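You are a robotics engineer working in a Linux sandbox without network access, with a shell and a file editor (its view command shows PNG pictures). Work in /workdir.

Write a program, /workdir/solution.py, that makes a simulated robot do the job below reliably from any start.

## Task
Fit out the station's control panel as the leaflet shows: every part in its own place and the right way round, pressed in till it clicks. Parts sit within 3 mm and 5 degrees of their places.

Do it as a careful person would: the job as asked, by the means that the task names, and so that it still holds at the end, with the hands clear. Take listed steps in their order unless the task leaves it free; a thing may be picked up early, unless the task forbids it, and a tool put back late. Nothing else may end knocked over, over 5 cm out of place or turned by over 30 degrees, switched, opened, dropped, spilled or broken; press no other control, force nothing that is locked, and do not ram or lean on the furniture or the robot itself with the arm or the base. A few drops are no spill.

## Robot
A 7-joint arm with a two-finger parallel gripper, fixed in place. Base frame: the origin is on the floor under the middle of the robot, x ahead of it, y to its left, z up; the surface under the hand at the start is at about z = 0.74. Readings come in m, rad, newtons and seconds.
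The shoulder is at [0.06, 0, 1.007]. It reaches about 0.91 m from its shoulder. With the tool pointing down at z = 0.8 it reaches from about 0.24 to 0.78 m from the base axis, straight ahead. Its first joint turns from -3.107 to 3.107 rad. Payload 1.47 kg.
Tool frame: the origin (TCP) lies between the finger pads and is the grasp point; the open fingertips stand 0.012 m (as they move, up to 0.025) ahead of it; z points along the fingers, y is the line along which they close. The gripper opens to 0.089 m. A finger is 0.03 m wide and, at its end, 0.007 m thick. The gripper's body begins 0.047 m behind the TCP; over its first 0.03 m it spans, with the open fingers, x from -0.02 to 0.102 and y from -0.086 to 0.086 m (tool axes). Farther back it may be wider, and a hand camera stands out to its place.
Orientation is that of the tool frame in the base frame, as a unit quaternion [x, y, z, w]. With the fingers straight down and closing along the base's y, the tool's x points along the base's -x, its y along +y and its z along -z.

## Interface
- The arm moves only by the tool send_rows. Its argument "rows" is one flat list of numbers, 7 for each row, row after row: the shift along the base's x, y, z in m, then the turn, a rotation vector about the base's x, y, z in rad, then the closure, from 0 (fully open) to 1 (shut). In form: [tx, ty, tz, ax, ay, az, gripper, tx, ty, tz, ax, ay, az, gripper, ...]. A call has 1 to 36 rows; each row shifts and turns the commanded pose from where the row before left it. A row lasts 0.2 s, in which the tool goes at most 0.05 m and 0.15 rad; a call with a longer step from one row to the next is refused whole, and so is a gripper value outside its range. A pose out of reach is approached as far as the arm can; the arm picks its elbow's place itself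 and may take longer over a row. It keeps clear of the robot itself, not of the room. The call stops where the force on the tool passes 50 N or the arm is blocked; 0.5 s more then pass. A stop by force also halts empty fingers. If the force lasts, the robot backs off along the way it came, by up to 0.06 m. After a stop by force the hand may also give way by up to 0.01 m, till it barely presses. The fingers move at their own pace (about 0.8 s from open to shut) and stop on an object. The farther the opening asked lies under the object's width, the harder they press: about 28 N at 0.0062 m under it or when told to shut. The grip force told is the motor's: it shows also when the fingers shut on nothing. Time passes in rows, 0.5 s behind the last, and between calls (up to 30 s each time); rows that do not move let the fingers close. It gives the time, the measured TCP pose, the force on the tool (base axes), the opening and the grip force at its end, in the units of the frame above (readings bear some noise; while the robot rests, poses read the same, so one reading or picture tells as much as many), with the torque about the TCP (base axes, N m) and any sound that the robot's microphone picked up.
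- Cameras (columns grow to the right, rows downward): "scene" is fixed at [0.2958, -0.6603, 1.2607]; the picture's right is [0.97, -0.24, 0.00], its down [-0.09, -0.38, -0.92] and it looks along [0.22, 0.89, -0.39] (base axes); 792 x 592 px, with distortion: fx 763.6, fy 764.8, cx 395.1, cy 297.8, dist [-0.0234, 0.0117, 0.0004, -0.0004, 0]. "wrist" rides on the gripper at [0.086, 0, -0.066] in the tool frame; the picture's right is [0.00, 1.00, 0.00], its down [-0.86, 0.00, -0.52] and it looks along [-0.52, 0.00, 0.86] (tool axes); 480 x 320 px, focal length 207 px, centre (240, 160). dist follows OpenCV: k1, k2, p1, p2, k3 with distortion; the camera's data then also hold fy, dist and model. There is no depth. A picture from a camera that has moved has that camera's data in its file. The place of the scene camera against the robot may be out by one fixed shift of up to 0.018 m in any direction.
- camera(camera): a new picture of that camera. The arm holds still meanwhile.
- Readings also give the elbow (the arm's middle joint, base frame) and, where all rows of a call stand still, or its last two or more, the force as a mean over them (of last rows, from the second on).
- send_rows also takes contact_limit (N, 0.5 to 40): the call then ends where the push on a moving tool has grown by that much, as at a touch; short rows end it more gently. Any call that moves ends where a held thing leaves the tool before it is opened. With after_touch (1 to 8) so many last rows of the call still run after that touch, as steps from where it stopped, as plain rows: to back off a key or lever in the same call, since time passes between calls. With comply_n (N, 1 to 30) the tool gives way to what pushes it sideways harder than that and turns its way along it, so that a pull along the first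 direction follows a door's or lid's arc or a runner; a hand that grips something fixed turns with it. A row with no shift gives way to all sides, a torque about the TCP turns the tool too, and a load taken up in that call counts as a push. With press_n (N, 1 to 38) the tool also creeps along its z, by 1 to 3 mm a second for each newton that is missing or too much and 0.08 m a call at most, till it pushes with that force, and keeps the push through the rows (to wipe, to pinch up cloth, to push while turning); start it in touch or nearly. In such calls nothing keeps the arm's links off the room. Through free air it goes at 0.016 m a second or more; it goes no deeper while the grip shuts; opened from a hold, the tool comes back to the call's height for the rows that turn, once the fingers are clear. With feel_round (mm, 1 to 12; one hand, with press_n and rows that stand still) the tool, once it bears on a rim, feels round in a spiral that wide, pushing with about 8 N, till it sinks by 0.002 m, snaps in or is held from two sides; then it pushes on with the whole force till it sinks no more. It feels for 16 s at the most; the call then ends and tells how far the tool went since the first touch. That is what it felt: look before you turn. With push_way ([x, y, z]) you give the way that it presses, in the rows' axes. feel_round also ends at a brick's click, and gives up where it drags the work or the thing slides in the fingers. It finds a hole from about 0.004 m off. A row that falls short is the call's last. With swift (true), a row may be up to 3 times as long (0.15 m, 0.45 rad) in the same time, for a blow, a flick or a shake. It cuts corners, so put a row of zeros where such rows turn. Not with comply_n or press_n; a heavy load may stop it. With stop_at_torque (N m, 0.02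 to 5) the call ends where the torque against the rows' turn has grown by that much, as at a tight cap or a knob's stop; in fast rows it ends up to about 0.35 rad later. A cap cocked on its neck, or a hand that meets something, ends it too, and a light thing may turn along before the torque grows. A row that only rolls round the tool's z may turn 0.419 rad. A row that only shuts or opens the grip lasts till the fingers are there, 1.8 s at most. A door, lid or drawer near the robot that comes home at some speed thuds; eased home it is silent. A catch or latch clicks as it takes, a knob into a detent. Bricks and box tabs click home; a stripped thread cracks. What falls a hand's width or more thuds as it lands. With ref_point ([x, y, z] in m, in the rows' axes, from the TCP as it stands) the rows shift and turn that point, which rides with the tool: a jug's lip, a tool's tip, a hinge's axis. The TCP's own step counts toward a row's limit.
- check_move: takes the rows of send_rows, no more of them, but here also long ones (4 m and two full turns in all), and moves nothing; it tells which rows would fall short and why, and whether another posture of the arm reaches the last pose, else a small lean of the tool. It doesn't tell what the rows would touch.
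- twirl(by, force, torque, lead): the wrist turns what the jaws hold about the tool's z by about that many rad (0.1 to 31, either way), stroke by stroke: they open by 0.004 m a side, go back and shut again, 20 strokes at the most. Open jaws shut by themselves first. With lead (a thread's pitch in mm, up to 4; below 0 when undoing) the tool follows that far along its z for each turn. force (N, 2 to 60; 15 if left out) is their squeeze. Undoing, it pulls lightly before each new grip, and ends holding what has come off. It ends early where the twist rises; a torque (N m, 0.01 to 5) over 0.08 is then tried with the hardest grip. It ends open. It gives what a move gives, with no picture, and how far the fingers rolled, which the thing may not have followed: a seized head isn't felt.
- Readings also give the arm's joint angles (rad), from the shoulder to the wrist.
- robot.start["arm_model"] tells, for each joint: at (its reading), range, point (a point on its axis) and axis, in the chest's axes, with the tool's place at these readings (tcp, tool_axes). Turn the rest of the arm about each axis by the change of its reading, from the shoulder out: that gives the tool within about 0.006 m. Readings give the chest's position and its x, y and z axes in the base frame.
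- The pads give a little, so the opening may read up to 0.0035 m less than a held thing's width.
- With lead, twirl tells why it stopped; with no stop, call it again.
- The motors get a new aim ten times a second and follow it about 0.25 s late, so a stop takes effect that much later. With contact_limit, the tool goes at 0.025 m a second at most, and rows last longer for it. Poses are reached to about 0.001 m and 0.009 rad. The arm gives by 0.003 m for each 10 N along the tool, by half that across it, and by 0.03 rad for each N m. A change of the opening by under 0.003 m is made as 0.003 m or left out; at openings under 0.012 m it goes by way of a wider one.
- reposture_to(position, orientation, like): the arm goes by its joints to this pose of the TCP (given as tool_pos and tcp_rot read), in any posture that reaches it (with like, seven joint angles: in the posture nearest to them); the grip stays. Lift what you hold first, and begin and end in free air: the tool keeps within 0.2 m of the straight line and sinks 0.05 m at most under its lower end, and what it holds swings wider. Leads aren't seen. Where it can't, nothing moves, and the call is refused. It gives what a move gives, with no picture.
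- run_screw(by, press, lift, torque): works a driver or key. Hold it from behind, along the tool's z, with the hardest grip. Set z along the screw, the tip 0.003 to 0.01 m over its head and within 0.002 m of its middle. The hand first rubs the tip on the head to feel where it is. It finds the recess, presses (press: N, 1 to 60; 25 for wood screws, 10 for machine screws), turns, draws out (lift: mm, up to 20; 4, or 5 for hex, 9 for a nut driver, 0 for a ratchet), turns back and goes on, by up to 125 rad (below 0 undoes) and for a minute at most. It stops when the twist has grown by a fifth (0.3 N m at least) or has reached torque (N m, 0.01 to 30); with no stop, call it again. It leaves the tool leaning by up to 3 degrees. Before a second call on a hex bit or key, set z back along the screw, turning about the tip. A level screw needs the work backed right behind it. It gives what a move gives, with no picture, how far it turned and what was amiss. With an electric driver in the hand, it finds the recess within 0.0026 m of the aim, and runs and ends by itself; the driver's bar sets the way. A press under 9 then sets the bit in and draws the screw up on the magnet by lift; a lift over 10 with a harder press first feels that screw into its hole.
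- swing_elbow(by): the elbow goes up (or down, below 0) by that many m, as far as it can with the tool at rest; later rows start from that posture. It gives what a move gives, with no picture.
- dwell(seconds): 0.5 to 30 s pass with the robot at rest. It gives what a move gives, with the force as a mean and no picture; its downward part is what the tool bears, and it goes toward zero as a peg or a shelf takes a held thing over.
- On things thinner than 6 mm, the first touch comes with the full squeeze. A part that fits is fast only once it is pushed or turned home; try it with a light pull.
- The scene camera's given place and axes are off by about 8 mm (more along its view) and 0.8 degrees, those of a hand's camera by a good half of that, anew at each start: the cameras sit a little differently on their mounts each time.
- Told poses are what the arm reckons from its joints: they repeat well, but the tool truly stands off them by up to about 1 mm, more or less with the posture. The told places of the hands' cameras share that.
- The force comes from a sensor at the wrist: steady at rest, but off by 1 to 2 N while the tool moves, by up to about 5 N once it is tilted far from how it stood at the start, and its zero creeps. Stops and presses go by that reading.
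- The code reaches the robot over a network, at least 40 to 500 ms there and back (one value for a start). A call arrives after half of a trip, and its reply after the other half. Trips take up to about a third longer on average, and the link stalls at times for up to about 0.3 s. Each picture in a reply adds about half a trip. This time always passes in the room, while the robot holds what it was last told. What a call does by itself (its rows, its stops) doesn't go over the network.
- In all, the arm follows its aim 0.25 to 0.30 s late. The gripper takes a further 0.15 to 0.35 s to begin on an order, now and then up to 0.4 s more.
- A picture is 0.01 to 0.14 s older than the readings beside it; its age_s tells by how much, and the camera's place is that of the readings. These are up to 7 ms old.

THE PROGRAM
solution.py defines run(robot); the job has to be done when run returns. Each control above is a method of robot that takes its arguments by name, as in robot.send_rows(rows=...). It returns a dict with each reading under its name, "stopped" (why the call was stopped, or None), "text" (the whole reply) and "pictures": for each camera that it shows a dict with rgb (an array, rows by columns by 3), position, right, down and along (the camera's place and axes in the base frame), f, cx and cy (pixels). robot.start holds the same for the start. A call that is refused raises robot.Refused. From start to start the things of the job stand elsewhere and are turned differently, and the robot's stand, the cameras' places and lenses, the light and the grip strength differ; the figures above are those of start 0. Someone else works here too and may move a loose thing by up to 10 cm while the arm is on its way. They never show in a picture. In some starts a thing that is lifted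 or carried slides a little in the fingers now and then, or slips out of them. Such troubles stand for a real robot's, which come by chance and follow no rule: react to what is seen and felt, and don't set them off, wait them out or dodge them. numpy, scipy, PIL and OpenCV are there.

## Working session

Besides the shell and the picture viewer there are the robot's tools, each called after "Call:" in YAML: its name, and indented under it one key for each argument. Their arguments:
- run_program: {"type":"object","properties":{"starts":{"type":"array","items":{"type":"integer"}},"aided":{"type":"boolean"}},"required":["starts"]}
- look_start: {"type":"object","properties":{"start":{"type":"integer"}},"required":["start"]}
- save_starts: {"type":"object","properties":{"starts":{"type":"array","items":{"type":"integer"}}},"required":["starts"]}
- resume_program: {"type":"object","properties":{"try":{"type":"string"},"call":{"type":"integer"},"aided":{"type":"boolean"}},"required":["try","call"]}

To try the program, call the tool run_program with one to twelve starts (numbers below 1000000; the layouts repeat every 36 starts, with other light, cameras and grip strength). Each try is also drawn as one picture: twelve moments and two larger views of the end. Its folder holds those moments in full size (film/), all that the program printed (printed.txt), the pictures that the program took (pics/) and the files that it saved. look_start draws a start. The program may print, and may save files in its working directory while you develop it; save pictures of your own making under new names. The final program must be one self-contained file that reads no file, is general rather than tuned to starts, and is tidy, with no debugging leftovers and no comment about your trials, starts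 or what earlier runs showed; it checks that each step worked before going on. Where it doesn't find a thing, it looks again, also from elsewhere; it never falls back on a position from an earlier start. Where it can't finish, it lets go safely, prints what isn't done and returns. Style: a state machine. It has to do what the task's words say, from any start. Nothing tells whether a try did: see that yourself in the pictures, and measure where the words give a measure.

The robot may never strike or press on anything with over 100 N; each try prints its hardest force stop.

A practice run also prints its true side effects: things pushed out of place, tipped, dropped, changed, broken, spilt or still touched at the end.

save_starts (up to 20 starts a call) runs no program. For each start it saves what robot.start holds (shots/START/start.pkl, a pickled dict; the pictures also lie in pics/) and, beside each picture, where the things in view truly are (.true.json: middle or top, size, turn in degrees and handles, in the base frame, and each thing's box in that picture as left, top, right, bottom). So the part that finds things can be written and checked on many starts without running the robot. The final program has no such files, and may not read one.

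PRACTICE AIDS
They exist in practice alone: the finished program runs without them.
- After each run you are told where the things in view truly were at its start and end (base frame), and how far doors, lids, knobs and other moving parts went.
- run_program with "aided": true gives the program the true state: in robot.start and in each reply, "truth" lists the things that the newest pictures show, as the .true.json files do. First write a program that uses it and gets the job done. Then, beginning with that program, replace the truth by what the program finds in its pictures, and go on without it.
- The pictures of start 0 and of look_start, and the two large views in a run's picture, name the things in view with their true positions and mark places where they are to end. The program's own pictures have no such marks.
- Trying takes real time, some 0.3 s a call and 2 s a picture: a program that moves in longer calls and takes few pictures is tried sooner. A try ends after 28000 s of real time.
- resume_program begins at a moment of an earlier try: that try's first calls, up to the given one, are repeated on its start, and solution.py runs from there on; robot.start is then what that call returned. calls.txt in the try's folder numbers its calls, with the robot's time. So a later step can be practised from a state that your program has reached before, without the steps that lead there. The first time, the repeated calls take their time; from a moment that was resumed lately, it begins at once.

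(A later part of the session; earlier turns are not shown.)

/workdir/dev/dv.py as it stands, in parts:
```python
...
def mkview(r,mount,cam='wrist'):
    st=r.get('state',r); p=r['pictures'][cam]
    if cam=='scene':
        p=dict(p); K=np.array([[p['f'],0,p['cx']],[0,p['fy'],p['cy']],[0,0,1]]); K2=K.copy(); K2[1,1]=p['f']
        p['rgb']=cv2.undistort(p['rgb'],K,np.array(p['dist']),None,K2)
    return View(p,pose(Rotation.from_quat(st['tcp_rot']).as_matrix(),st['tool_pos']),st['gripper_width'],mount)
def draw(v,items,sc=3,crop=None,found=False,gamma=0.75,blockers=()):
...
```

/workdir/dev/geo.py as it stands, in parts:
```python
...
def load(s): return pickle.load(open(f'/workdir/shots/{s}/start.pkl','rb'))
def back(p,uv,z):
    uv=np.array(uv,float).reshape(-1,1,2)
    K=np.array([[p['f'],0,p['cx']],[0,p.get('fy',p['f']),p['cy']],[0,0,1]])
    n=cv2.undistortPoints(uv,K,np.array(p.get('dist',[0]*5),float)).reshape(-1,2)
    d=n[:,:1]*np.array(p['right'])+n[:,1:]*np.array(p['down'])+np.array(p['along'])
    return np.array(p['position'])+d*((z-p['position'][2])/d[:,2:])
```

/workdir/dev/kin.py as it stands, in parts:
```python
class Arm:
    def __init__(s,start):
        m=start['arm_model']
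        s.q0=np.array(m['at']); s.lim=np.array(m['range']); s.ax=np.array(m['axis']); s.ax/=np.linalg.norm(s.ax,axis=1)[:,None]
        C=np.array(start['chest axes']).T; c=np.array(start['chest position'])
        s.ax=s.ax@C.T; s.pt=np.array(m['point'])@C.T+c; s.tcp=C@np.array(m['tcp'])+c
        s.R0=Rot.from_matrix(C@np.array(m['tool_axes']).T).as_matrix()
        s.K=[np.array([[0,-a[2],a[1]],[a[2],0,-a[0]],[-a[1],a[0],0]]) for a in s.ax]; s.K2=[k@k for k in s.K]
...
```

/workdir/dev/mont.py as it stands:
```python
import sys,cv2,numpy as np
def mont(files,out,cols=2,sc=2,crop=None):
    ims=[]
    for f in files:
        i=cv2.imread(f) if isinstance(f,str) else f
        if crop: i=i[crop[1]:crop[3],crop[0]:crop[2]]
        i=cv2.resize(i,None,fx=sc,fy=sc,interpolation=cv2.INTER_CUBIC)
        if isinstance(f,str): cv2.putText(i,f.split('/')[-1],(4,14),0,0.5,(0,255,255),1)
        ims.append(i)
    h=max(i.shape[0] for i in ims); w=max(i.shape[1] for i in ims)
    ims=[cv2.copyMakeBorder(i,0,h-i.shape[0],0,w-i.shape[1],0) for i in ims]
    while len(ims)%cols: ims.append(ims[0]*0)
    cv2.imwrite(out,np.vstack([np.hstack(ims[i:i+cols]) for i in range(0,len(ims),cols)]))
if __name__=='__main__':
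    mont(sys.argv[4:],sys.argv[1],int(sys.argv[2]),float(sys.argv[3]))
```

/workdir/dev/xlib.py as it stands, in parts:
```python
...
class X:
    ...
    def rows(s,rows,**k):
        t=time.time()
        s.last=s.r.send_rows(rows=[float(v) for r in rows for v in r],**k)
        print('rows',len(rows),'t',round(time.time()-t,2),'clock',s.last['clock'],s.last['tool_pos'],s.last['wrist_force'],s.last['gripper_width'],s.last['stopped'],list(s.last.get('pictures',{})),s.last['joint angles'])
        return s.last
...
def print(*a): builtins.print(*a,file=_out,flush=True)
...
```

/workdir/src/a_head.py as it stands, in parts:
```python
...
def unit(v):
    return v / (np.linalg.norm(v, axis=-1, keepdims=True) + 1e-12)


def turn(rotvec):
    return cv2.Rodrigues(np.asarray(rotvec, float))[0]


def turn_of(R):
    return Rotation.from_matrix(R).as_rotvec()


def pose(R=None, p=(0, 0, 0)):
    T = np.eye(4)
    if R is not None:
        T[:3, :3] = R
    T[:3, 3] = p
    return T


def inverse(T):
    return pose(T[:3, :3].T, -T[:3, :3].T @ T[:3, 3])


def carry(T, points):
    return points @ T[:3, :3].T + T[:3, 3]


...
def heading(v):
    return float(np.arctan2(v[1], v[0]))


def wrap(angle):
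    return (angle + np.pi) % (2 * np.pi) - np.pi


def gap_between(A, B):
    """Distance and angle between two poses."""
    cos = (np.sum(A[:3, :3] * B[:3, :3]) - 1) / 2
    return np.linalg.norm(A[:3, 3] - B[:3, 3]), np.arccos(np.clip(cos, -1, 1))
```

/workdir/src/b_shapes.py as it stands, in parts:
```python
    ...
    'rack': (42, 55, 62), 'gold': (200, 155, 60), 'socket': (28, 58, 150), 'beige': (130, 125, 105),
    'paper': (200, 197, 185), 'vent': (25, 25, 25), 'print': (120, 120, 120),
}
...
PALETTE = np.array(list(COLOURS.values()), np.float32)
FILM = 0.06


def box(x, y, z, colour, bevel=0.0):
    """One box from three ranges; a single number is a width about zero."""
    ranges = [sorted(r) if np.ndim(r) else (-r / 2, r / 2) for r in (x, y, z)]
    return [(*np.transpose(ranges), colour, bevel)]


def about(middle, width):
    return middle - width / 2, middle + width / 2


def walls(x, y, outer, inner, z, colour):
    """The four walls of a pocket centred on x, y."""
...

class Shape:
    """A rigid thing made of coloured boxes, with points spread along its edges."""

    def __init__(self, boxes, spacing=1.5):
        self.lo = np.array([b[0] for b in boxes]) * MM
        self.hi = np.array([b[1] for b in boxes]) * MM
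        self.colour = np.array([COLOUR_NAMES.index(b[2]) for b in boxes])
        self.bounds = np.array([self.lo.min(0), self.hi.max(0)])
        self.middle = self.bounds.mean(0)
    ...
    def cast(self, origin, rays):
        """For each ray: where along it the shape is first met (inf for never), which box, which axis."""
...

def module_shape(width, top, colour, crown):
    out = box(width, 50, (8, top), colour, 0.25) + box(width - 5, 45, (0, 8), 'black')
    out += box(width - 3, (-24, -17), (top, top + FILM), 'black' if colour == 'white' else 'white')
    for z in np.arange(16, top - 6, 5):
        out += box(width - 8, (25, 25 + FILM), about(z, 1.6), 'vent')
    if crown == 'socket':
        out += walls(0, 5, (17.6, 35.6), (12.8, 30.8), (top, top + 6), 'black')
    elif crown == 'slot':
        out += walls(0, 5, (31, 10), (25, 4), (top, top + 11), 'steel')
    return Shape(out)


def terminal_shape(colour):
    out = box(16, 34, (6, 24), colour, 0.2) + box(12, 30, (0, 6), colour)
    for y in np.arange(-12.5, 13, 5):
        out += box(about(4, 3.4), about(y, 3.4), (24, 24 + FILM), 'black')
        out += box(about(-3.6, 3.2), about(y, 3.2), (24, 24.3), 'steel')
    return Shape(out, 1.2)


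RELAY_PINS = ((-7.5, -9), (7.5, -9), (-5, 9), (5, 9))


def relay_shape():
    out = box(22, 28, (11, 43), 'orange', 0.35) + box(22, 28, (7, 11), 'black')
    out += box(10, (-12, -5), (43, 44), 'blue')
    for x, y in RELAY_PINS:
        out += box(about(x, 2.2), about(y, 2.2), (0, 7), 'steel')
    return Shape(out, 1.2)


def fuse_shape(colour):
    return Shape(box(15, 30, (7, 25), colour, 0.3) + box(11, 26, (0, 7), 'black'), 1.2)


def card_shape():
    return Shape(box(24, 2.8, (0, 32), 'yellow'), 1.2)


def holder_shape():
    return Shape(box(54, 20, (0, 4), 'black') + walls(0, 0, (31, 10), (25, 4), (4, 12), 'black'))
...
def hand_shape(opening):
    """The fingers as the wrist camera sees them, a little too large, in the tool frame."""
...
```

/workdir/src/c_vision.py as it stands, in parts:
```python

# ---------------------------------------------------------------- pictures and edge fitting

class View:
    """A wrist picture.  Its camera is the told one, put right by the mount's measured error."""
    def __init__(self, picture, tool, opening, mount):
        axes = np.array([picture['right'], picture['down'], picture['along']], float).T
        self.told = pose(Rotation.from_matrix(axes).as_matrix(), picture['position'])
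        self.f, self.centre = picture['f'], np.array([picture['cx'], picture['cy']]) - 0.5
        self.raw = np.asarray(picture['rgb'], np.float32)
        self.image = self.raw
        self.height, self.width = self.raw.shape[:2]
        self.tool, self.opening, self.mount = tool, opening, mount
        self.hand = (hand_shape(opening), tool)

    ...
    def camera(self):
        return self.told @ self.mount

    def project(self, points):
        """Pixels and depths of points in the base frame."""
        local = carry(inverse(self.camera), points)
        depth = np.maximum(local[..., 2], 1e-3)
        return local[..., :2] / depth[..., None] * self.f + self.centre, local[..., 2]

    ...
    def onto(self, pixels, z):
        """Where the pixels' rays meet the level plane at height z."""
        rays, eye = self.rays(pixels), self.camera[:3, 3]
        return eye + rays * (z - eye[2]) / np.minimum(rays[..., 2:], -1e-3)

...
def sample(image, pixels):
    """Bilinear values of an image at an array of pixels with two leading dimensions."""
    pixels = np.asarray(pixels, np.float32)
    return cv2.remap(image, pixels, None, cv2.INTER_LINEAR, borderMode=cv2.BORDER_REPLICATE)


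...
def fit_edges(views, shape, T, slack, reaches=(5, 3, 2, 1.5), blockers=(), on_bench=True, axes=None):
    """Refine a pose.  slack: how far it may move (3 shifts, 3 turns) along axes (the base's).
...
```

View /workdir/v/a.png

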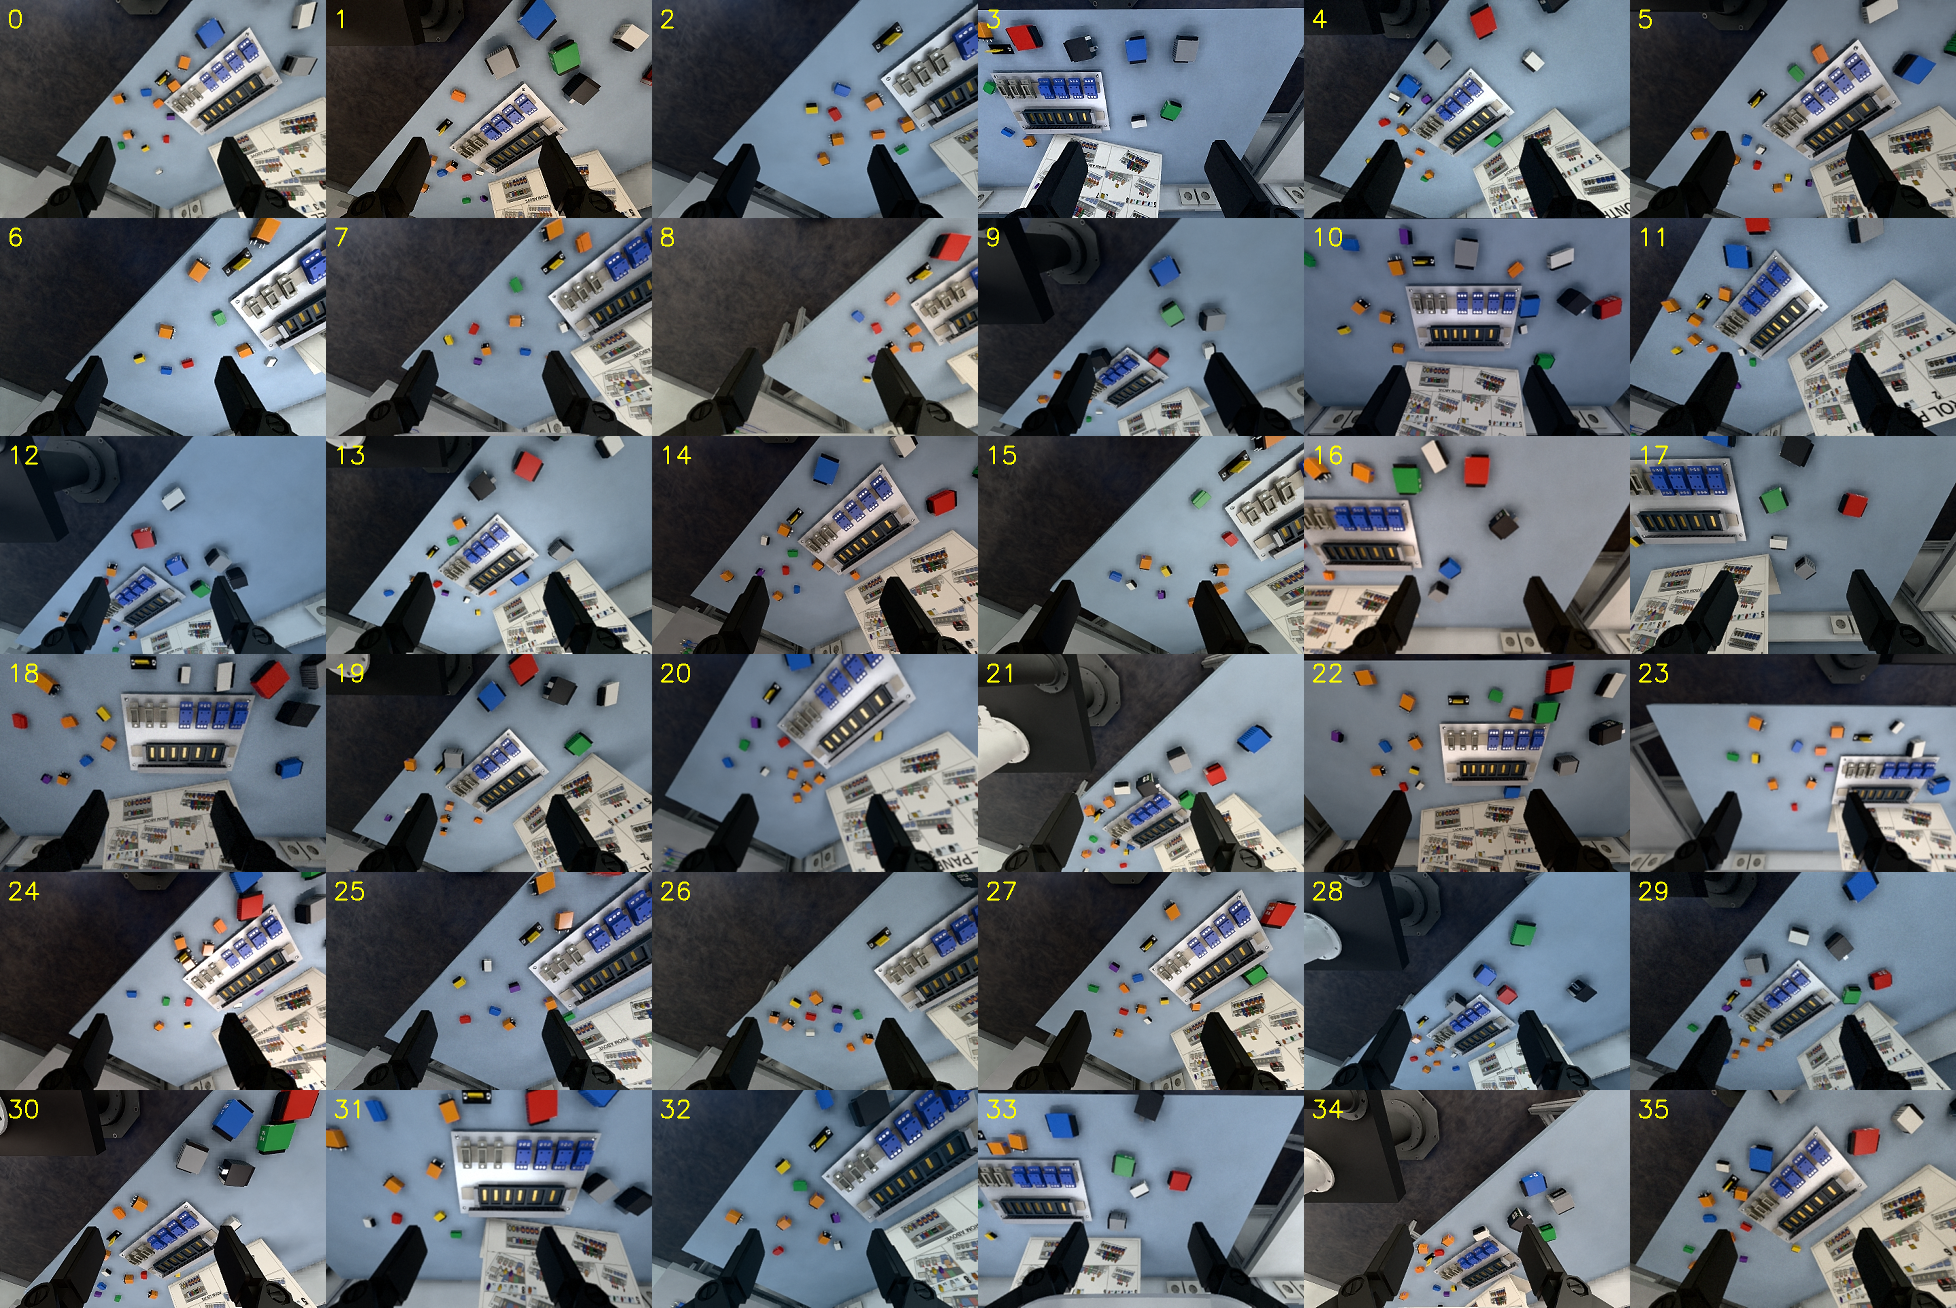

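```bash
cd /workdir; python - <<'E'
import json,glob,numpy as np
z=[]
for s in range(36):
    t=json.load(open(f'shots/{s}/pics/000_scene.true.json'))['things']; z.append((min(a['foot_top_z'][0] for a in t),len(t)))
print(z)
E
python - <<'E'
import re
s=open('/workdir/src/b_shapes.py').read()
a=s.index('def module_shape'); 
s=s[:a]+'''def module_shape(width, top, colour, crown):
    out = box(width, 50, (8, top), colour, 0.25) + box(width - 6, 44, (0, 8), 'black')
    out += box(width - 3.4, (-24, -17), (top, top + FILM), 'black' if colour == 'white' else 'white')
    for z in np.arange(16, top - 7, 5):
        out += box(width - 8, (25, 25 + FILM), about(z, 1.6), 'black')
    if crown == 'socket':
        out += walls(0, CROWN_Y, (17.8, 35.8), (12.6, 30.6), (top, top + 6), 'black')
    elif crown == 'slot':
        out += walls(0, CROWN_Y, (31, 10), (25, 3.6), (top, top + 10.5), 'steel')
    return Shape(out)


def terminal_shape(colour):
    out = box(16, 34, (6, 24), colour, 0.2) + box(12, 30, (0, 6), colour)
    for y in np.arange(-12.5, 13, 5):
        out += box(about(4, 3.8), about(y, 3.4), (24, 24 + FILM), 'black')
        out += box(about(-3.5, 3.3), about(y, 3.3), (24, 24.3), 'steel')
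    return Shape(out, 1.2)


def relay_shape():
    out = box(22, 28, (11, 43.3), 'orange', 0.4) + box(22, 28, (7, 11), 'black', 0.2)
    out += box(10, (-12, -5), (43.3, 44), 'blue')
    for x, y in RELAY_PINS:
        out += box(about(x, 2), about(y, 2), (0, 7), 'steel')
    return Shape(out, 1.2)


def fuse_shape(colour):
    return Shape(box(15, 30, (7, 25), colour, 0.25) + box(11, 26, (0, 7), 'black'), 1.2)


def card_shape():
    return Shape(box(24, 3, (0, 32), 'yellow'), 1.2)


def holder_shape():
    return Shape(box(54, 20, (0, 4), 'black') + walls(0, 0, (31, 10), (25, 4), (4, 12), 'black'))


def leaflet_shape():
    """The sheet, with z up its slope and y into its back."""
    return Shape(box(420, (0, 2), (0, 297), 'paper'), 5)


def panel_shape():
    out = box(310, (-104.3, 105.7), (9, 12), 'plate') + box((-134, 130), (84, 104), (12, 30), 'duct')
    out += box(290, about(RACK_Y, 35), (12, 19.5), 'rail') + box(290, about(RAIL_Y, 35), (12, 19.5), 'rail')
    left, right, top = -105, 99, BAY_FLOOR + 8
    out += box((-107, 101), about(RACK_Y, 56), (19.5, BAY_FLOOR), 'rack')
    for s in (-1, 1):
        out += box((left, right), (RACK_Y + s * 22.3, RACK_Y + s * 26), (BAY_FLOOR, top), 'rack')
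    ends = [left] + [x + s * (w - 5.4) / 2 for x, w in BAYS for s in (-1, 1)] + [right]
    for a, b in zip(ends[::2], ends[1::2]):
        out += box((a, b), about(RACK_Y, 44.6), (BAY_FLOOR, top), 'rack')
    for x, _ in BAYS:
        out += box(about(x, 6.3), about(RACK_Y, 28.5), (BAY_FLOOR, BAY_FLOOR + FILM), 'gold')
    for x in (-112.8, 106.8):
        out += box(about(x, 10.2), about(RACK_Y, 44), (19.5, 35.5), 'duct')
    for x in RELAY_X:
        out += box(about(x, 28.5), about(RAIL_Y, 61.5), (12, 27.5), 'socket')
        out += box(about(x, 28.5), about(RAIL_Y, 29), (27.5, RELAY_TOP), 'socket')
        for u, v in RELAY_PINS:
            out += box(about(x + u, 3.7), about(RAIL_Y + v, 3.7), (RELAY_TOP, RELAY_TOP + FILM), 'black')
    for x in FUSE_X:
        out += box(about(x, 19), about(RAIL_Y, 58), (12, FUSE_FLOOR), 'beige')
        out += walls(x, RAIL_Y, (17.8, 32.8), (11.6, 26.6), (FUSE_FLOOR, FUSE_FLOOR + 7), 'beige')
    return Shape(out, 2.0)


def fingertip_reach(opening):
    """How far the fingertips stand ahead of the TCP at this opening."""
    return np.sqrt(0.055 ** 2 - (opening / 2 - 0.009) ** 2) - 0.030


def finger_boxes(opening):
    w, tip = opening / MM / 2, fingertip_reach(opening) / MM
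    out = []
    for s in (-1, 1):
        for x, y, z in ((32, (0, 7.5), (38, 0)), (18, (7, 13), (42, 8)), (30, (0, 20), (56, 38)),
                        (30, (0, 34), (72, 52)), (30, (0, 51), (92, 66))):
            out += box(x, (s * (w + y[0]), s * (w + y[1])), (tip - z[0], tip - z[1]), 'black')
    return out


def body_boxes():
    """The gripper's housing, the camera on its stalk, and the flange."""
    return (box(48, 104, (-60, -47), 'white') + box(62, 104, (-85, -60), 'white')
            + box(76, 104, (-195, -85), 'white') + box((-57, -32), 34, (-124, -84), 'black')
            + box((74, 113), 26, (-104, -68), 'black') + box((36, 90), 14, (-132, -88), 'black'))
'''
s=s.replace("FILM = 0.06\n","""FILM = 0.06
BAYS = ((-83, 42), (-39, 42), (-2, 28), (28, 28), (58, 28), (86, 24))
RELAY_X, FUSE_X = (-122, -80, -38, 4), (56, 90, 124)
RELAY_PINS = ((-7.6, -9.8), (7.6, -9.8), (-5, 9.8), (5, 9.8))
RACK_Y, RAIL_Y, CROWN_Y = 38, -60, 5
BAY_FLOOR, RELAY_TOP, FUSE_FLOOR = 25.5, 37.5, 28.5
""")
s=s.replace("'paper': (200, 197, 185), 'vent': (25, 25, 25), 'print': (120, 120, 120),","'paper': (200, 197, 185),")
open('/workdir/src/b_shapes.py','w').write(s)
s=open('/workdir/src/c_vision.py').read()
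s=s.replace("self.hand = (hand_shape(opening), tool)","self.hand = (Shape(grown(finger_boxes(opening), 1), 50), tool)")
open('/workdir/src/c_vision.py','w').write(s)
s=open('/workdir/src/b_shapes.py').read()
s=s.replace("class Shape:",'''def grown(boxes, by):
    return [(lo - by, hi + by, *rest) for lo, hi, *rest in boxes]


class Shape:''')
open('/workdir/src/b_shapes.py','w').write(s)
E
cat > src/e_arm.py <<'E'


# ---------------------------------------------------------------- the arm

EASY_LOW = np.array([-2.9, -1.9, 0, 0.25, -1.9, 0.35, -2.15])
EASY_HIGH = np.array([2.9, 1.9, 0, 3.0, 1.9, 2.8, 2.15])
FULL_OPENING = 0.0888
CAMERA_AXES = np.array([[0, 1, 0], [-0.8556, 0, -0.5176], [-0.5176, 0, 0.8556]]).T
CAMERA_PLACE = np.array([0.086, 0, -0.066])


class Arm:
    """Kinematics for many poses at once, kept to easy postures: elbow up, wrist unflipped."""

    def __init__(self, start):
        model, chest = start['arm_model'], np.array(start['chest axes']).T
        self.rest = np.array(model['at'])
        self.axes = unit(np.array(model['axis']) @ chest.T)
        self.points = np.array(model['point']) @ chest.T + start['chest position']
        self.tool = pose(Rotation.from_matrix(chest @ np.array(model['tool_axes']).T).as_matrix(),
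                         chest @ model['tcp'] + start['chest position'])
        self.shoulder = self.points[0]
        self.skew = np.cross(np.eye(3), self.axes[:, None])

    def forward(self, postures):
        """Tool poses, and a point on each joint's axis and its direction."""
        n = len(postures)
        R, t = np.tile(np.eye(3), (n, 1, 1)), np.zeros((n, 3))
        points, axes = np.empty((n, 7, 3)), np.empty((n, 7, 3))
        for i, K in enumerate(self.skew):
            angle = (postures[:, i] - self.rest[i])[:, None, None]
            points[:, i], axes[:, i] = R @ self.points[i] + t, R @ self.axes[i]
            R = R @ (np.eye(3) + np.sin(angle) * K + (1 - np.cos(angle)) * K @ K)
            t = points[:, i] - R @ self.points[i]
        frames = np.tile(np.eye(4), (n, 1, 1))
        frames[:, :3, :3], frames[:, :3, 3] = R, t
        return frames @ self.tool, points, axes

    def solve(self, tools):
        """Postures for tool poses, and whether each one reaches its pose."""
        tools = np.asarray(tools)
        wrist = tools[:, :3, 3] - 0.25 * tools[:, :3, 2] - self.shoulder
        q = np.tile([0, 0.2, 0, 1.5, 0, 1.3, 0], (len(tools), 1))
        q[:, 0] = np.arctan2(wrist[:, 1], wrist[:, 0])
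        spin = np.arctan2(tools[:, 1, 0] + tools[:, 0, 1], tools[:, 0, 0] - tools[:, 1, 1])
        q[:, 6] = wrap(q[:, 0] - spin)
        for _ in range(14):
            now, points, axes = self.forward(q)
            twist = Rotation.from_matrix(tools[:, :3, :3] @ now[:, :3, :3].transpose(0, 2, 1)).as_rotvec()
            error = np.c_[tools[:, :3, 3] - now[:, :3, 3], 0.3 * twist]
            J = np.concatenate([np.cross(axes, now[:, None, :3, 3] - points), 0.3 * axes], 2)
            J[:, 2] = 0
            step = np.linalg.solve(J @ J.transpose(0, 2, 1) + 1e-4 * np.eye(7), J @ error[..., None])[..., 0]
            q = np.clip(q + step / np.maximum(1, 2 * np.abs(step).max(1))[:, None], EASY_LOW, EASY_HIGH)
        return q, np.linalg.norm(error, axis=1) < 0.3 * MM


def strain(postures):
    """A cost that grows as a posture nears the bounds of the easy ones."""
    room = np.minimum(postures - EASY_LOW, EASY_HIGH - postures)[:, 3:]
    return np.sum(np.maximum(1 - room / [0.4, 0.9, 0.5, 0.7], 0) ** 2, 1)


def pointing_down(yaw, lean=0.0):
    """Tool axes with x at this heading; a lean above zero raises the camera's side."""
    return turn(UP * yaw) @ np.diag([1.0, -1, -1]) @ turn(EY * lean)


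def viewing(target, distance, yaw, lean):
    """The tool pose from which the wrist camera has the target a little above its picture's middle."""
    R = pointing_down(yaw, lean)
    return pose(R, target - R @ (CAMERA_PLACE + distance * CAMERA_AXES @ unit(np.array([0, -0.15, 1]))))


class Fault(Exception):
    """A move did not end where it should."""


class Hand:
    """Moves the tool and takes pictures."""

    def __init__(self, robot):
        self.robot, self.reply = robot, robot.start
        self.closure = 0.0
        self.mount = np.eye(4)

    @property
    def tool(self):
        return pose(Rotation.from_quat(self.reply['tcp_rot']).as_matrix(), self.reply['tool_pos'])

    @property
    def opening(self):
        return self.reply['gripper_width']

    @property
    def posture(self):
        return np.array(self.reply['joint angles'])

    def send(self, steps, **options):
        rows = [float(v) for step in steps for v in (*step, self.closure)]
        self.reply = self.robot.send_rows(rows=rows, **options)
        return self.reply

    def rest(self, rows=1, **options):
        return self.send([np.zeros(6)] * rows, **options)

    def set_opening(self, opening):
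        """Takes effect with the next rows."""
        self.closure = float(np.clip(1 - opening / FULL_OPENING, 0, 1))

    def follow(self, legs, **options):
        """Go through the legs, each a list of poses and the longest row in m.  Tells why it stopped, if it did."""
        steps, at = [], self.tool
        for poses, stride in legs:
            for T in paced([at] + list(poses), stride):
                steps.append(np.r_[T[:3, 3] - at[:3, 3], turn_of(T[:3, :3] @ at[:3, :3].T)])
                at = T
        for first in range(0, len(steps), 36):
            if self.send(steps[first:first + 36], **options)['stopped']:
                break
        return self.reply['stopped']

    def reposture(self, T, posture):
        try:
            self.reply = self.robot.reposture_to(position=T[:3, 3].tolist(), like=posture.tolist(),
                                                 orientation=Rotation.from_matrix(T[:3, :3]).as_quat().tolist())
        except self.robot.Refused:
            return False
        return not self.reply['stopped']

    def picture(self):
        return View(self.robot.camera(camera='wrist')['pictures']['wrist'], self.tool, self.opening, self.mount)


def blend(A, B, s):
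    return pose(turn(s * turn_of(B[:3, :3] @ A[:3, :3].T)) @ A[:3, :3], A[:3, 3] + s * (B[:3, 3] - A[:3, 3]))


def paced(poses, stride):
    """The ends of the rows along a chain of poses, easing in and out."""
    sizes = [max(d / stride, a / min(0.14, 6 * stride)) for d, a in map(gap_between, poses, poses[1:])]
    along = np.r_[0, np.cumsum(sizes)]
    weights = np.ones(1)
    while weights.sum() < along[-1]:
        k = np.arange(len(weights) + 1)
        weights = np.minimum(1, 0.45 * (1 + np.minimum(k, k[::-1])))
    places = np.interp(np.cumsum(weights) / weights.sum() * along[-1], along, np.arange(len(poses)))
    whole = np.minimum(places.astype(int), len(poses) - 2)
    return [blend(poses[i], poses[i + 1], s - i) for i, s in zip(whole, places)]
E
cat > src/d_find.py <<'E'


# ---------------------------------------------------------------- finding things

def find_panel(view, shape):
    """Match the panel's top view against a picture at every heading, then fit its edges."""
    cell, height = 0.005, 0.025
    x, y = np.meshgrid(np.arange(-0.17, 0.171, cell), np.arange(-0.12, 0.121, cell))
    reach, which, _ = shape.cast(UP * 5, np.c_[x.ravel(), y.ravel(), np.full(x.size, height - 5)])
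    template = PALETTE[np.where(np.isfinite(reach), shape.colour[which], 0)].reshape(*x.shape, 3)
    template = cv2.GaussianBlur(template, (0, 0), 1.0)
    middle = view.onto(view.centre, BENCH_Z + height)
    x, y = np.meshgrid(*[np.arange(-0.55, 0.551, cell)] * 2)
    grid = np.stack([x, y, 0 * x], -1)
    image, best = cv2.GaussianBlur(view.raw, (0, 0), 1.5), (-1.0, None)
    for yaw in np.radians(np.arange(0, 360, 3)):
        T = pose(turn(UP * yaw), middle)
        match = cv2.matchTemplate(sample(image, view.project(carry(T, grid))[0]), template, cv2.TM_CCOEFF_NORMED)
        _, score, _, (column, row) = cv2.minMaxLoc(match)
        if score > best[0]:
            at = grid[row + template.shape[0] // 2, column + template.shape[1] // 2]
            best = score, T @ pose(None, at - UP * height)
    T, _ = fit_edges([view], shape, best[1], (0.02, 0.02, 0.005, 1e-4, 1e-4, 0.1), (4, 3, 2, 1.5))
    return T, best[0]
E
cat > dev/t3.py <<'E'
from dv import *
sh=panel_shape(); ims=[]
for s in range(36):
    d=pickle.load(open(f'shots/{s}/start.pkl','rb')); v=mkview(d,np.eye(4)); t=time.time()
    T,sc=find_panel(v,sh); print(s,round(sc,2),T[:3,3].round(3),round(np.degrees(heading(T[:,0])),1),round(time.time()-t,2), carry(inverse(T),np.array([0.06,0,0.74])).round(3))
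    ims.append(draw(v,[(sh,T)],1))
mont(ims,'v/a.png',6,0.68)
arm=Arm(d); t=time.time()
Ts=[viewing(np.array([0.06+0.5*np.cos(a),0.5*np.sin(a),0.74]),0.42,a,0.35) for a in np.linspace(-1,1,5)]
q,ok=arm.solve(Ts); print(q,ok,time.time()-t,[T[:3,3] for T in Ts])
E
rm -f v/a.png; python dev/t3.py
```

```text
[(0.74, 16), (0.74, 16), (0.74, 16), (0.74, 16), (0.74, 16), (0.74, 16), (0.74, 16), (0.74, 16), (0.74, 16), (0.74, 16), (0.74, 16), (0.74, 16), (0.74, 16), (0.74, 16), (0.74, 16), (0.74, 16), (0.74, 16), (0.74, 16), (0.74, 16), (0.74, 16), (0.74, 16), (0.74, 16), (0.74, 16), (0.74, 16), (0.74, 16), (0.74, 16), (0.74, 16), (0.74, 16), (0.74, 16), (0.74, 16), (0.74, 16), (0.74, 16), (0.74, 16), (0.74, 16), (0.74, 16), (0.74, 16)]
0 0.62 [0.468 0.332 0.736] -44.9 1.6 [-0.055 -0.523  0.004]
1 0.57 [0.431 0.425 0.739] -44.8 1.5 [ 0.036 -0.563  0.001]
2 0.39 [0.439 0.483 0.739] -89.7 1.39 [ 0.481 -0.381  0.001]
3 0.63 [ 0.504 -0.098  0.75 ] -89.5 1.52 [-0.102 -0.443 -0.01 ]
4 0.6 [0.427 0.424 0.746] -44.6 1.52 [ 0.037 -0.559 -0.006]
5 0.57 [0.387 0.462 0.738] -45.1 1.37 [ 0.097 -0.558  0.002]
6 0.4 [0.475 0.419 0.742] -75.0 1.3 [ 0.298 -0.509 -0.002]
7 0.47 [0.476 0.383 0.736] -52.9 1.2 [ 0.054 -0.563  0.004]
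8 0.39 [0.754 0.309 0.728] -171.2 1.36 [0.733 0.199 0.012]
9 0.49 [0.43  0.44  0.735] -44.9 1.43 [ 0.048 -0.573  0.005]
10 0.6 [ 0.516 -0.149  0.748] -89.8 1.3 [-0.151 -0.455 -0.008]
11 0.7 [0.5   0.29  0.738] -45.4 1.16 [-0.103 -0.516  0.002]
12 0.54 [0.441 0.428 0.735] -44.7 1.4 [ 0.03  -0.572  0.005]
13 0.63 [0.465 0.324 0.74 ] -45.0 1.41 [-0.057 -0.516  0.   ]
14 0.62 [0.499 0.369 0.742] -45.4 1.33 [-0.046 -0.572 -0.002]
15 0.39 [0.815 0.26  0.729] -166.4 1.37 [0.795 0.076 0.011]
16 0.66 [ 0.514 -0.045  0.732] -90.3 1.42 [-0.043 -0.454  0.008]
17 0.68 [ 0.461 -0.002  0.738] -89.4 1.35 [-0.006 -0.401  0.002]
18 0.65 [0.513 0.046 0.733] -90.5 1.5 [ 0.05  -0.453  0.007]
19 0.6 [0.433 0.36  0.743] -45.4 1.33 [-0.005 -0.518 -0.003]
20 0.65 [0.465 0.323 0.74 ] -45.0 1.55 [-0.058 -0.515  0.   ]
21 0.59 [0.399 0.389 0.741] -45.3 1.65 [ 0.038 -0.514 -0.001]
22 0.63 [ 0.554 -0.102  0.74 ] -89.7 1.53 [-0.105 -0.493 -0.   ]
23 0.63 [ 0.516 -0.053  0.733] -90.2 1.63 [-0.052 -0.456  0.007]
24 0.63 [0.471 0.326 0.739] -44.6 1.58 [-0.064 -0.521  0.001]
25 0.53 [0.462 0.392 0.737] -44.2 1.64 [-0.015 -0.561  0.003]
26 0.44 [0.522 0.428 0.736] -53.4 1.64 [ 0.068 -0.626  0.004]
27 0.6 [0.473 0.331 0.745] -45.5 1.65 [-0.053 -0.526 -0.005]
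28 0.66 [0.433 0.429 0.735] -45.4 1.67 [ 0.044 -0.567  0.005]
29 0.6 [0.507 0.419 0.745] -45.2 1.51 [-0.018 -0.612 -0.005]
30 0.55 [0.464 0.391 0.739] -44.6 1.68 [-0.013 -0.562  0.001]
31 0.6 [ 0.506 -0.006  0.74 ] -90.5 1.66 [-0.003 -0.446  0.   ]
32 0.64 [0.47  0.465 0.734] -45.1 1.55 [ 0.041 -0.619  0.006]
33 0.62 [0.511 0.045 0.729] -90.3 1.63 [ 0.048 -0.451  0.011]
34 0.64 [0.469 0.463 0.737] -45.2 1.63 [ 0.04  -0.616  0.003]
35 0.6 [0.46  0.327 0.745] -44.3 1.48 [-0.058 -0.514 -0.005]
[[-0.9998 -0.3294  0.      2.2006  0.0001  0.9204 -0.    ]
 [-0.5001 -0.3296  0.      2.2007  0.0002  0.9204 -0.0003]
 [-0.0002 -0.3298  0.      2.2009  0.0003  0.9205 -0.0005]
 [ 0.4997 -0.3302  0.      2.2012  0.0003  0.9205 -0.0006]
 [ 0.9998 -0.3305  0.      2.2015  0.0003  0.9205 -0.0005]] [ True  True  True  True  True] 0.004475116729736328 [array([ 0.309 , -0.3878,  1.0681]), array([ 0.4644, -0.2209,  1.0681]), array([0.5208, 0.    , 1.0681]), array([0.4644, 0.2209, 1.0681]), array([0.309 , 0.3878, 1.0681])]
```

```bash
cd /workdir; cat > dev/t4.py <<'E'
from dv import *
sh=panel_shape(); P=[]
im=np.full((800,1400,3),255,np.uint8)
f=lambda p:(int(700+p[0]*1000),int(400-p[1]*1000))
cv2.rectangle(im,f((-.155,-.105)),f((.155,.105)),(0,0,0),1)
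for k in np.arange(-.6,.61,.1): cv2.line(im,f((k,-.4)),f((k,.4)),(220,220,220)); cv2.line(im,f((-.7,k)),f((.7,k)),(220,220,220))
for s in range(36):
    d=pickle.load(open(f'shots/{s}/start.pkl','rb')); v=mkview(d,np.eye(4))
    T,sc=find_panel(v,sh)
    if sc<0.48: continue
    for t in json.load(open(f'shots/{s}/pics/000_scene.true.json'))['things']:
        p=carry(inverse(T),np.array(t['centre'])); r=np.hypot(t['centre'][0]-0.06,t['centre'][1])
        cv2.circle(im,f(p),6 if 'module' in t['name'] else 3,(0,200,255) if 'card' in t['name'] else (0,0,255) if r>0.71 else (255,0,0),-1)
cv2.imwrite('v/a.png',im)
E
rm -f v/a.png; python dev/t4.py
```

```text
(no output)
```

View /workdir/v/a.png

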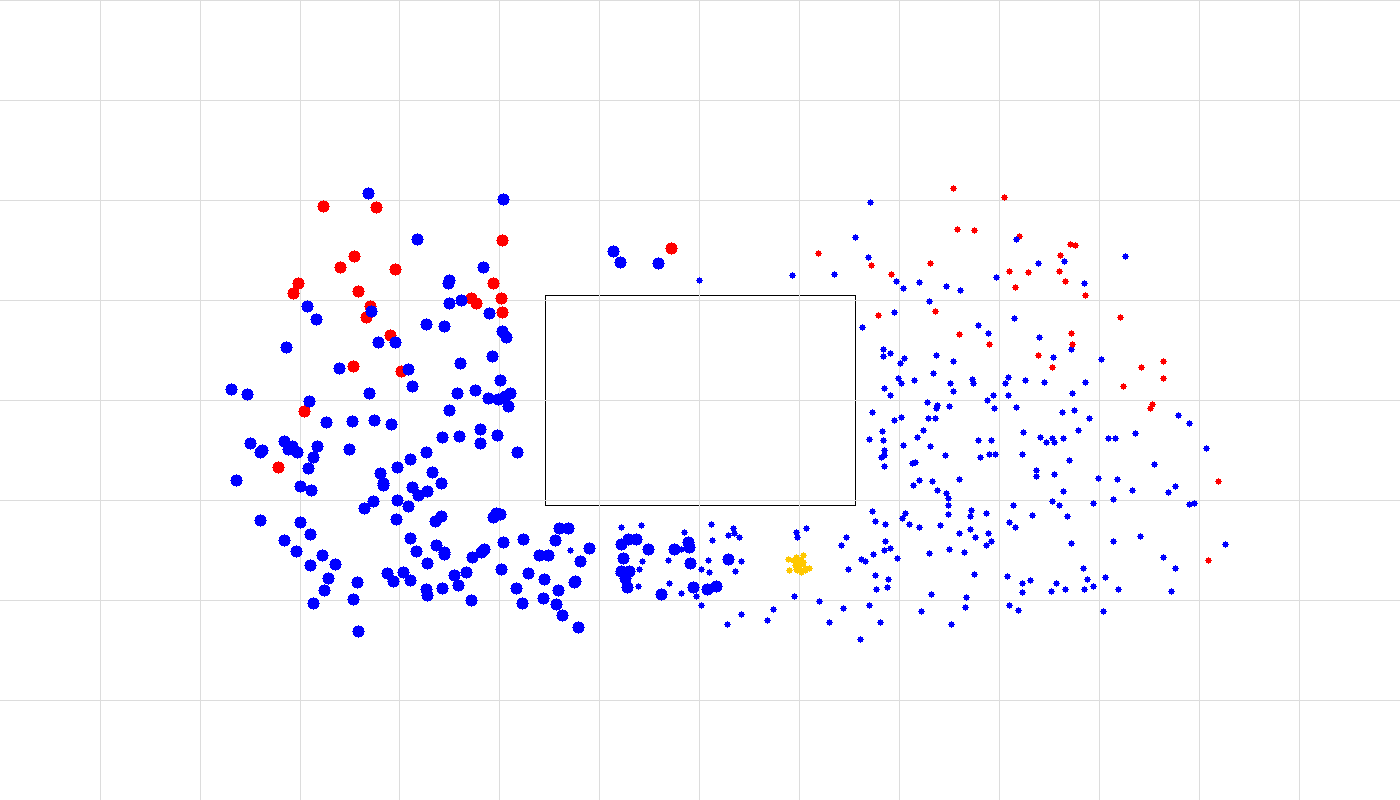

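```bash
cd /workdir; cat > src/f_room.py <<'E'


# ---------------------------------------------------------------- room to move
# A solid is an oriented box, held as five rows: its three axes, its centre and its half sizes.

AMPLE = 0.02


def solids(lo, hi):
    lo, hi = np.atleast_2d(lo), np.atleast_2d(hi)
    return np.concatenate([np.tile(np.eye(3), (len(lo), 1, 1)), (lo + hi)[:, None] / 2, (hi - lo)[:, None] / 2], 1)


def placed(boxes, T):
    """The solids at one pose, or at each of several."""
    out = np.tile(boxes, T.shape[:-2] + (1, 1, 1))
    out[..., :4, :] = boxes[:, :4] @ np.swapaxes(T[..., None, :3, :3], -1, -2)
    out[..., 3, :] += T[..., None, :3, 3]
    return out


def extent(boxes):
    """Half sizes along the base's axes."""
    return np.sum(np.abs(boxes[..., :3, :]) * boxes[..., 4, :, None], -2)


def lowest(boxes):
    return (boxes[..., 3, 2] - extent(boxes)[..., 2]).min(-1)


def clearance(moving, fixed):
    """For each set of moving solids, the least gap to the fixed ones, counted up to AMPLE."""
    near, reach, span = True, extent(moving), extent(fixed)
    for k in range(3):
        near = near & (np.abs(moving[:, :, 3, k, None] - fixed[:, 3, k]) < reach[..., k, None] + span[:, k] + AMPLE)
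    which, i, j = np.nonzero(near)
    a, b = moving[which, i], fixed[j]
    crossed = unit(np.cross(a[:, :3, None], b[:, None, :3]).reshape(-1, 9, 3))
    lines = np.concatenate([a[:, :3], b[:, :3], crossed], 1).transpose(0, 2, 1)
    gaps = np.abs((a[:, 3:4] - b[:, 3:4]) @ lines) - sum(c[:, 4:] @ np.abs(c[:, :3] @ lines) for c in (a, b))
    out = np.full(len(moving), AMPLE)
    np.minimum.at(out, which, np.where(np.abs(lines).sum(1) > 0.5, gaps[:, 0], -1).max(1))
    return out


def hand_solids(*openings):
    """The hand with its fingers at each of the openings; the housing has a margin round it."""
    boxes = sum(map(finger_boxes, openings), grown(body_boxes(), 3))
    return solids(*(np.array([b[k] for b in boxes]) * MM for k in (0, 1)))


def with_arm(arm, postures, boxes):
    """The hand's solids at each posture, together with cubes round the wrist and forearm."""
    tools, points, _ = arm.forward(postures)
    cubes = placed(solids(*np.multiply.outer([-1, 1], np.full((4, 3), 0.06))), tools)
    elbow, wrist = points[:, 3], points[:, 4]
    cubes[:, :, 3] = np.stack([tools[:, :3, 3] - 0.24 * tools[:, :3, 2], wrist,
                               (2 * wrist + elbow) / 3, (wrist + 2 * elbow) / 3], 1)
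    return np.concatenate([placed(boxes, tools), cubes], 1)


def route(arm, start, goal, boxes, fixed):
    """Legs from one tool pose to another by the lowest way that keeps clear, or None."""
    ends = np.array([start, goal])
    first, last = arm.solve(ends)[0]
    for level, radius in ((0, 1), (0.12, 1), (0.16, 1), (0.21, 1), (0.27, 1), (0.27, 0.5), (0.36, 1), (0.36, 0.42)):
        raised = ends.copy()
        raised[:, 2, 3] = np.maximum(ends[:, 2, 3], BENCH_Z + level)
        out = raised[:, :2, 3] - arm.shoulder[:2]
        raised[:, :2, 3] -= unit(out) * np.maximum(np.linalg.norm(out, axis=1, keepdims=True) - radius, 0)
        corners = [first, *arm.solve(raised)[0], last]
        legs = [np.linspace(a, b, 2 + int(np.abs(b - a).max() / 0.04))
                for a, b in zip(corners, corners[1:]) if np.abs(b - a).max() > 1e-3] or [np.array([first, last])]
        swept = with_arm(arm, np.vstack(legs), boxes)
        gaps = np.minimum(clearance(swept, fixed), lowest(swept) - BENCH_Z)
        from_ends = np.arange(len(gaps)) * 0.002
        needed = np.minimum(0.75 * AMPLE, np.minimum(gaps[0] + from_ends, gaps[-1] + from_ends[::-1]) - 2.5 * MM)
        if np.all(gaps >= needed):
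            legs = [list(arm.forward(leg[1:])[0]) for leg in legs]
            legs[-1][-1] = goal
            return [(leg, 0.047) for leg in legs]
    return None
E
cat > dev/e6.py <<'E'

import pickle, time
def run(robot):
    hand=Hand(robot); arm=Arm(robot.start); log=[]; out=open('out.txt','w')
    def say(*a): print(*a,file=out,flush=True)
    def snap(tag):
        r=robot.camera(camera='wrist'); r['state']={k:v for k,v in hand.reply.items() if k!='pictures'}; log.append((tag,r))
        return View(r['pictures']['wrist'],hand.tool,hand.opening,hand.mount)
    a=0.3; goal=viewing(arm.shoulder*[1,1,0]+[0.5*np.cos(a),0.5*np.sin(a),BENCH_Z],0.46,a,0.35)
    T=hand.tool; T[2,3]=max(T[2,3],1.1); hand.follow([([T],0.045)])
    ok=hand.reposture(goal,arm.solve([goal])[0][0]); say('reposture',ok,hand.posture,hand.reply['clock'])
    if not ok: return
    sh=panel_shape(); P,sc=find_panel(snap('over'),sh); say('panel',sc,P[:3,3],heading(P[:,0]))
    fixed=np.vstack([placed(solids([-1,-1,0],[1,1,0.05]),P),placed(solids([-.4,.2,0],[.4,.6,0.28]),P)])
    def go(T):
        legs=route(arm,hand.tool,T,hand_solids(FULL_OPENING),fixed)
        if legs is None: say('no route'); return
        t=time.time(); st=hand.follow(legs); q=arm.solve([T])[0][0]
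        say('go',len(legs),st,np.round(gap_between(hand.tool,T),4),q.round(2),(hand.posture-q).round(2),hand.reply['clock'],round(time.time()-t,2))
    def view_of(x,y,dist,dyaw,leans):
        c=carry(P,np.array([x,y,0.0])); az=heading(c-arm.shoulder)
        Ts=[viewing(c,dist,az+dyaw,l) for l in leans]; q,ok=arm.solve(Ts)
        if not ok.any(): say('no view',x,y); return None
        return Ts[int(np.argmax(ok))]
    for x,y in ((-0.4,-0.1),(-0.3,0.08),(-0.17,-0.13),(0,0.06),(0.17,-0.13),(0.3,0.08),(0.43,-0.1)):
        T=view_of(x,y,0.28,0,(0.5,0.35,0.2,0,-0.2))
        if T is not None: go(T); snap('survey')
    for x,y,dyaw,leans in ((0.06,-0.02,-1.6,(0,)),(-0.05,-0.02,-1.6,(0.45,0.2)),(0,-0.02,0,(0,0.2)),(0.05,-0.02,1.6,(0.45,0.2)),(-0.06,-0.02,1.6,(0,))):
        T=view_of(x,y,0.21,dyaw,leans)
        if T is not None: go(T); snap('calib')
    for k in range(3):
        hand.rest(); say('rest',hand.reply['tool_pos'])
    say(robot.check_move(rows=[0,0,-0.01,0,0,0,0,0.6,0,0,0,0,0,0]))
    pickle.dump(log,open('log.pkl','wb'))
E
cat src/*.py dev/e6.py > solution.py; python -c "import solution"
```

```text
(no output)
```

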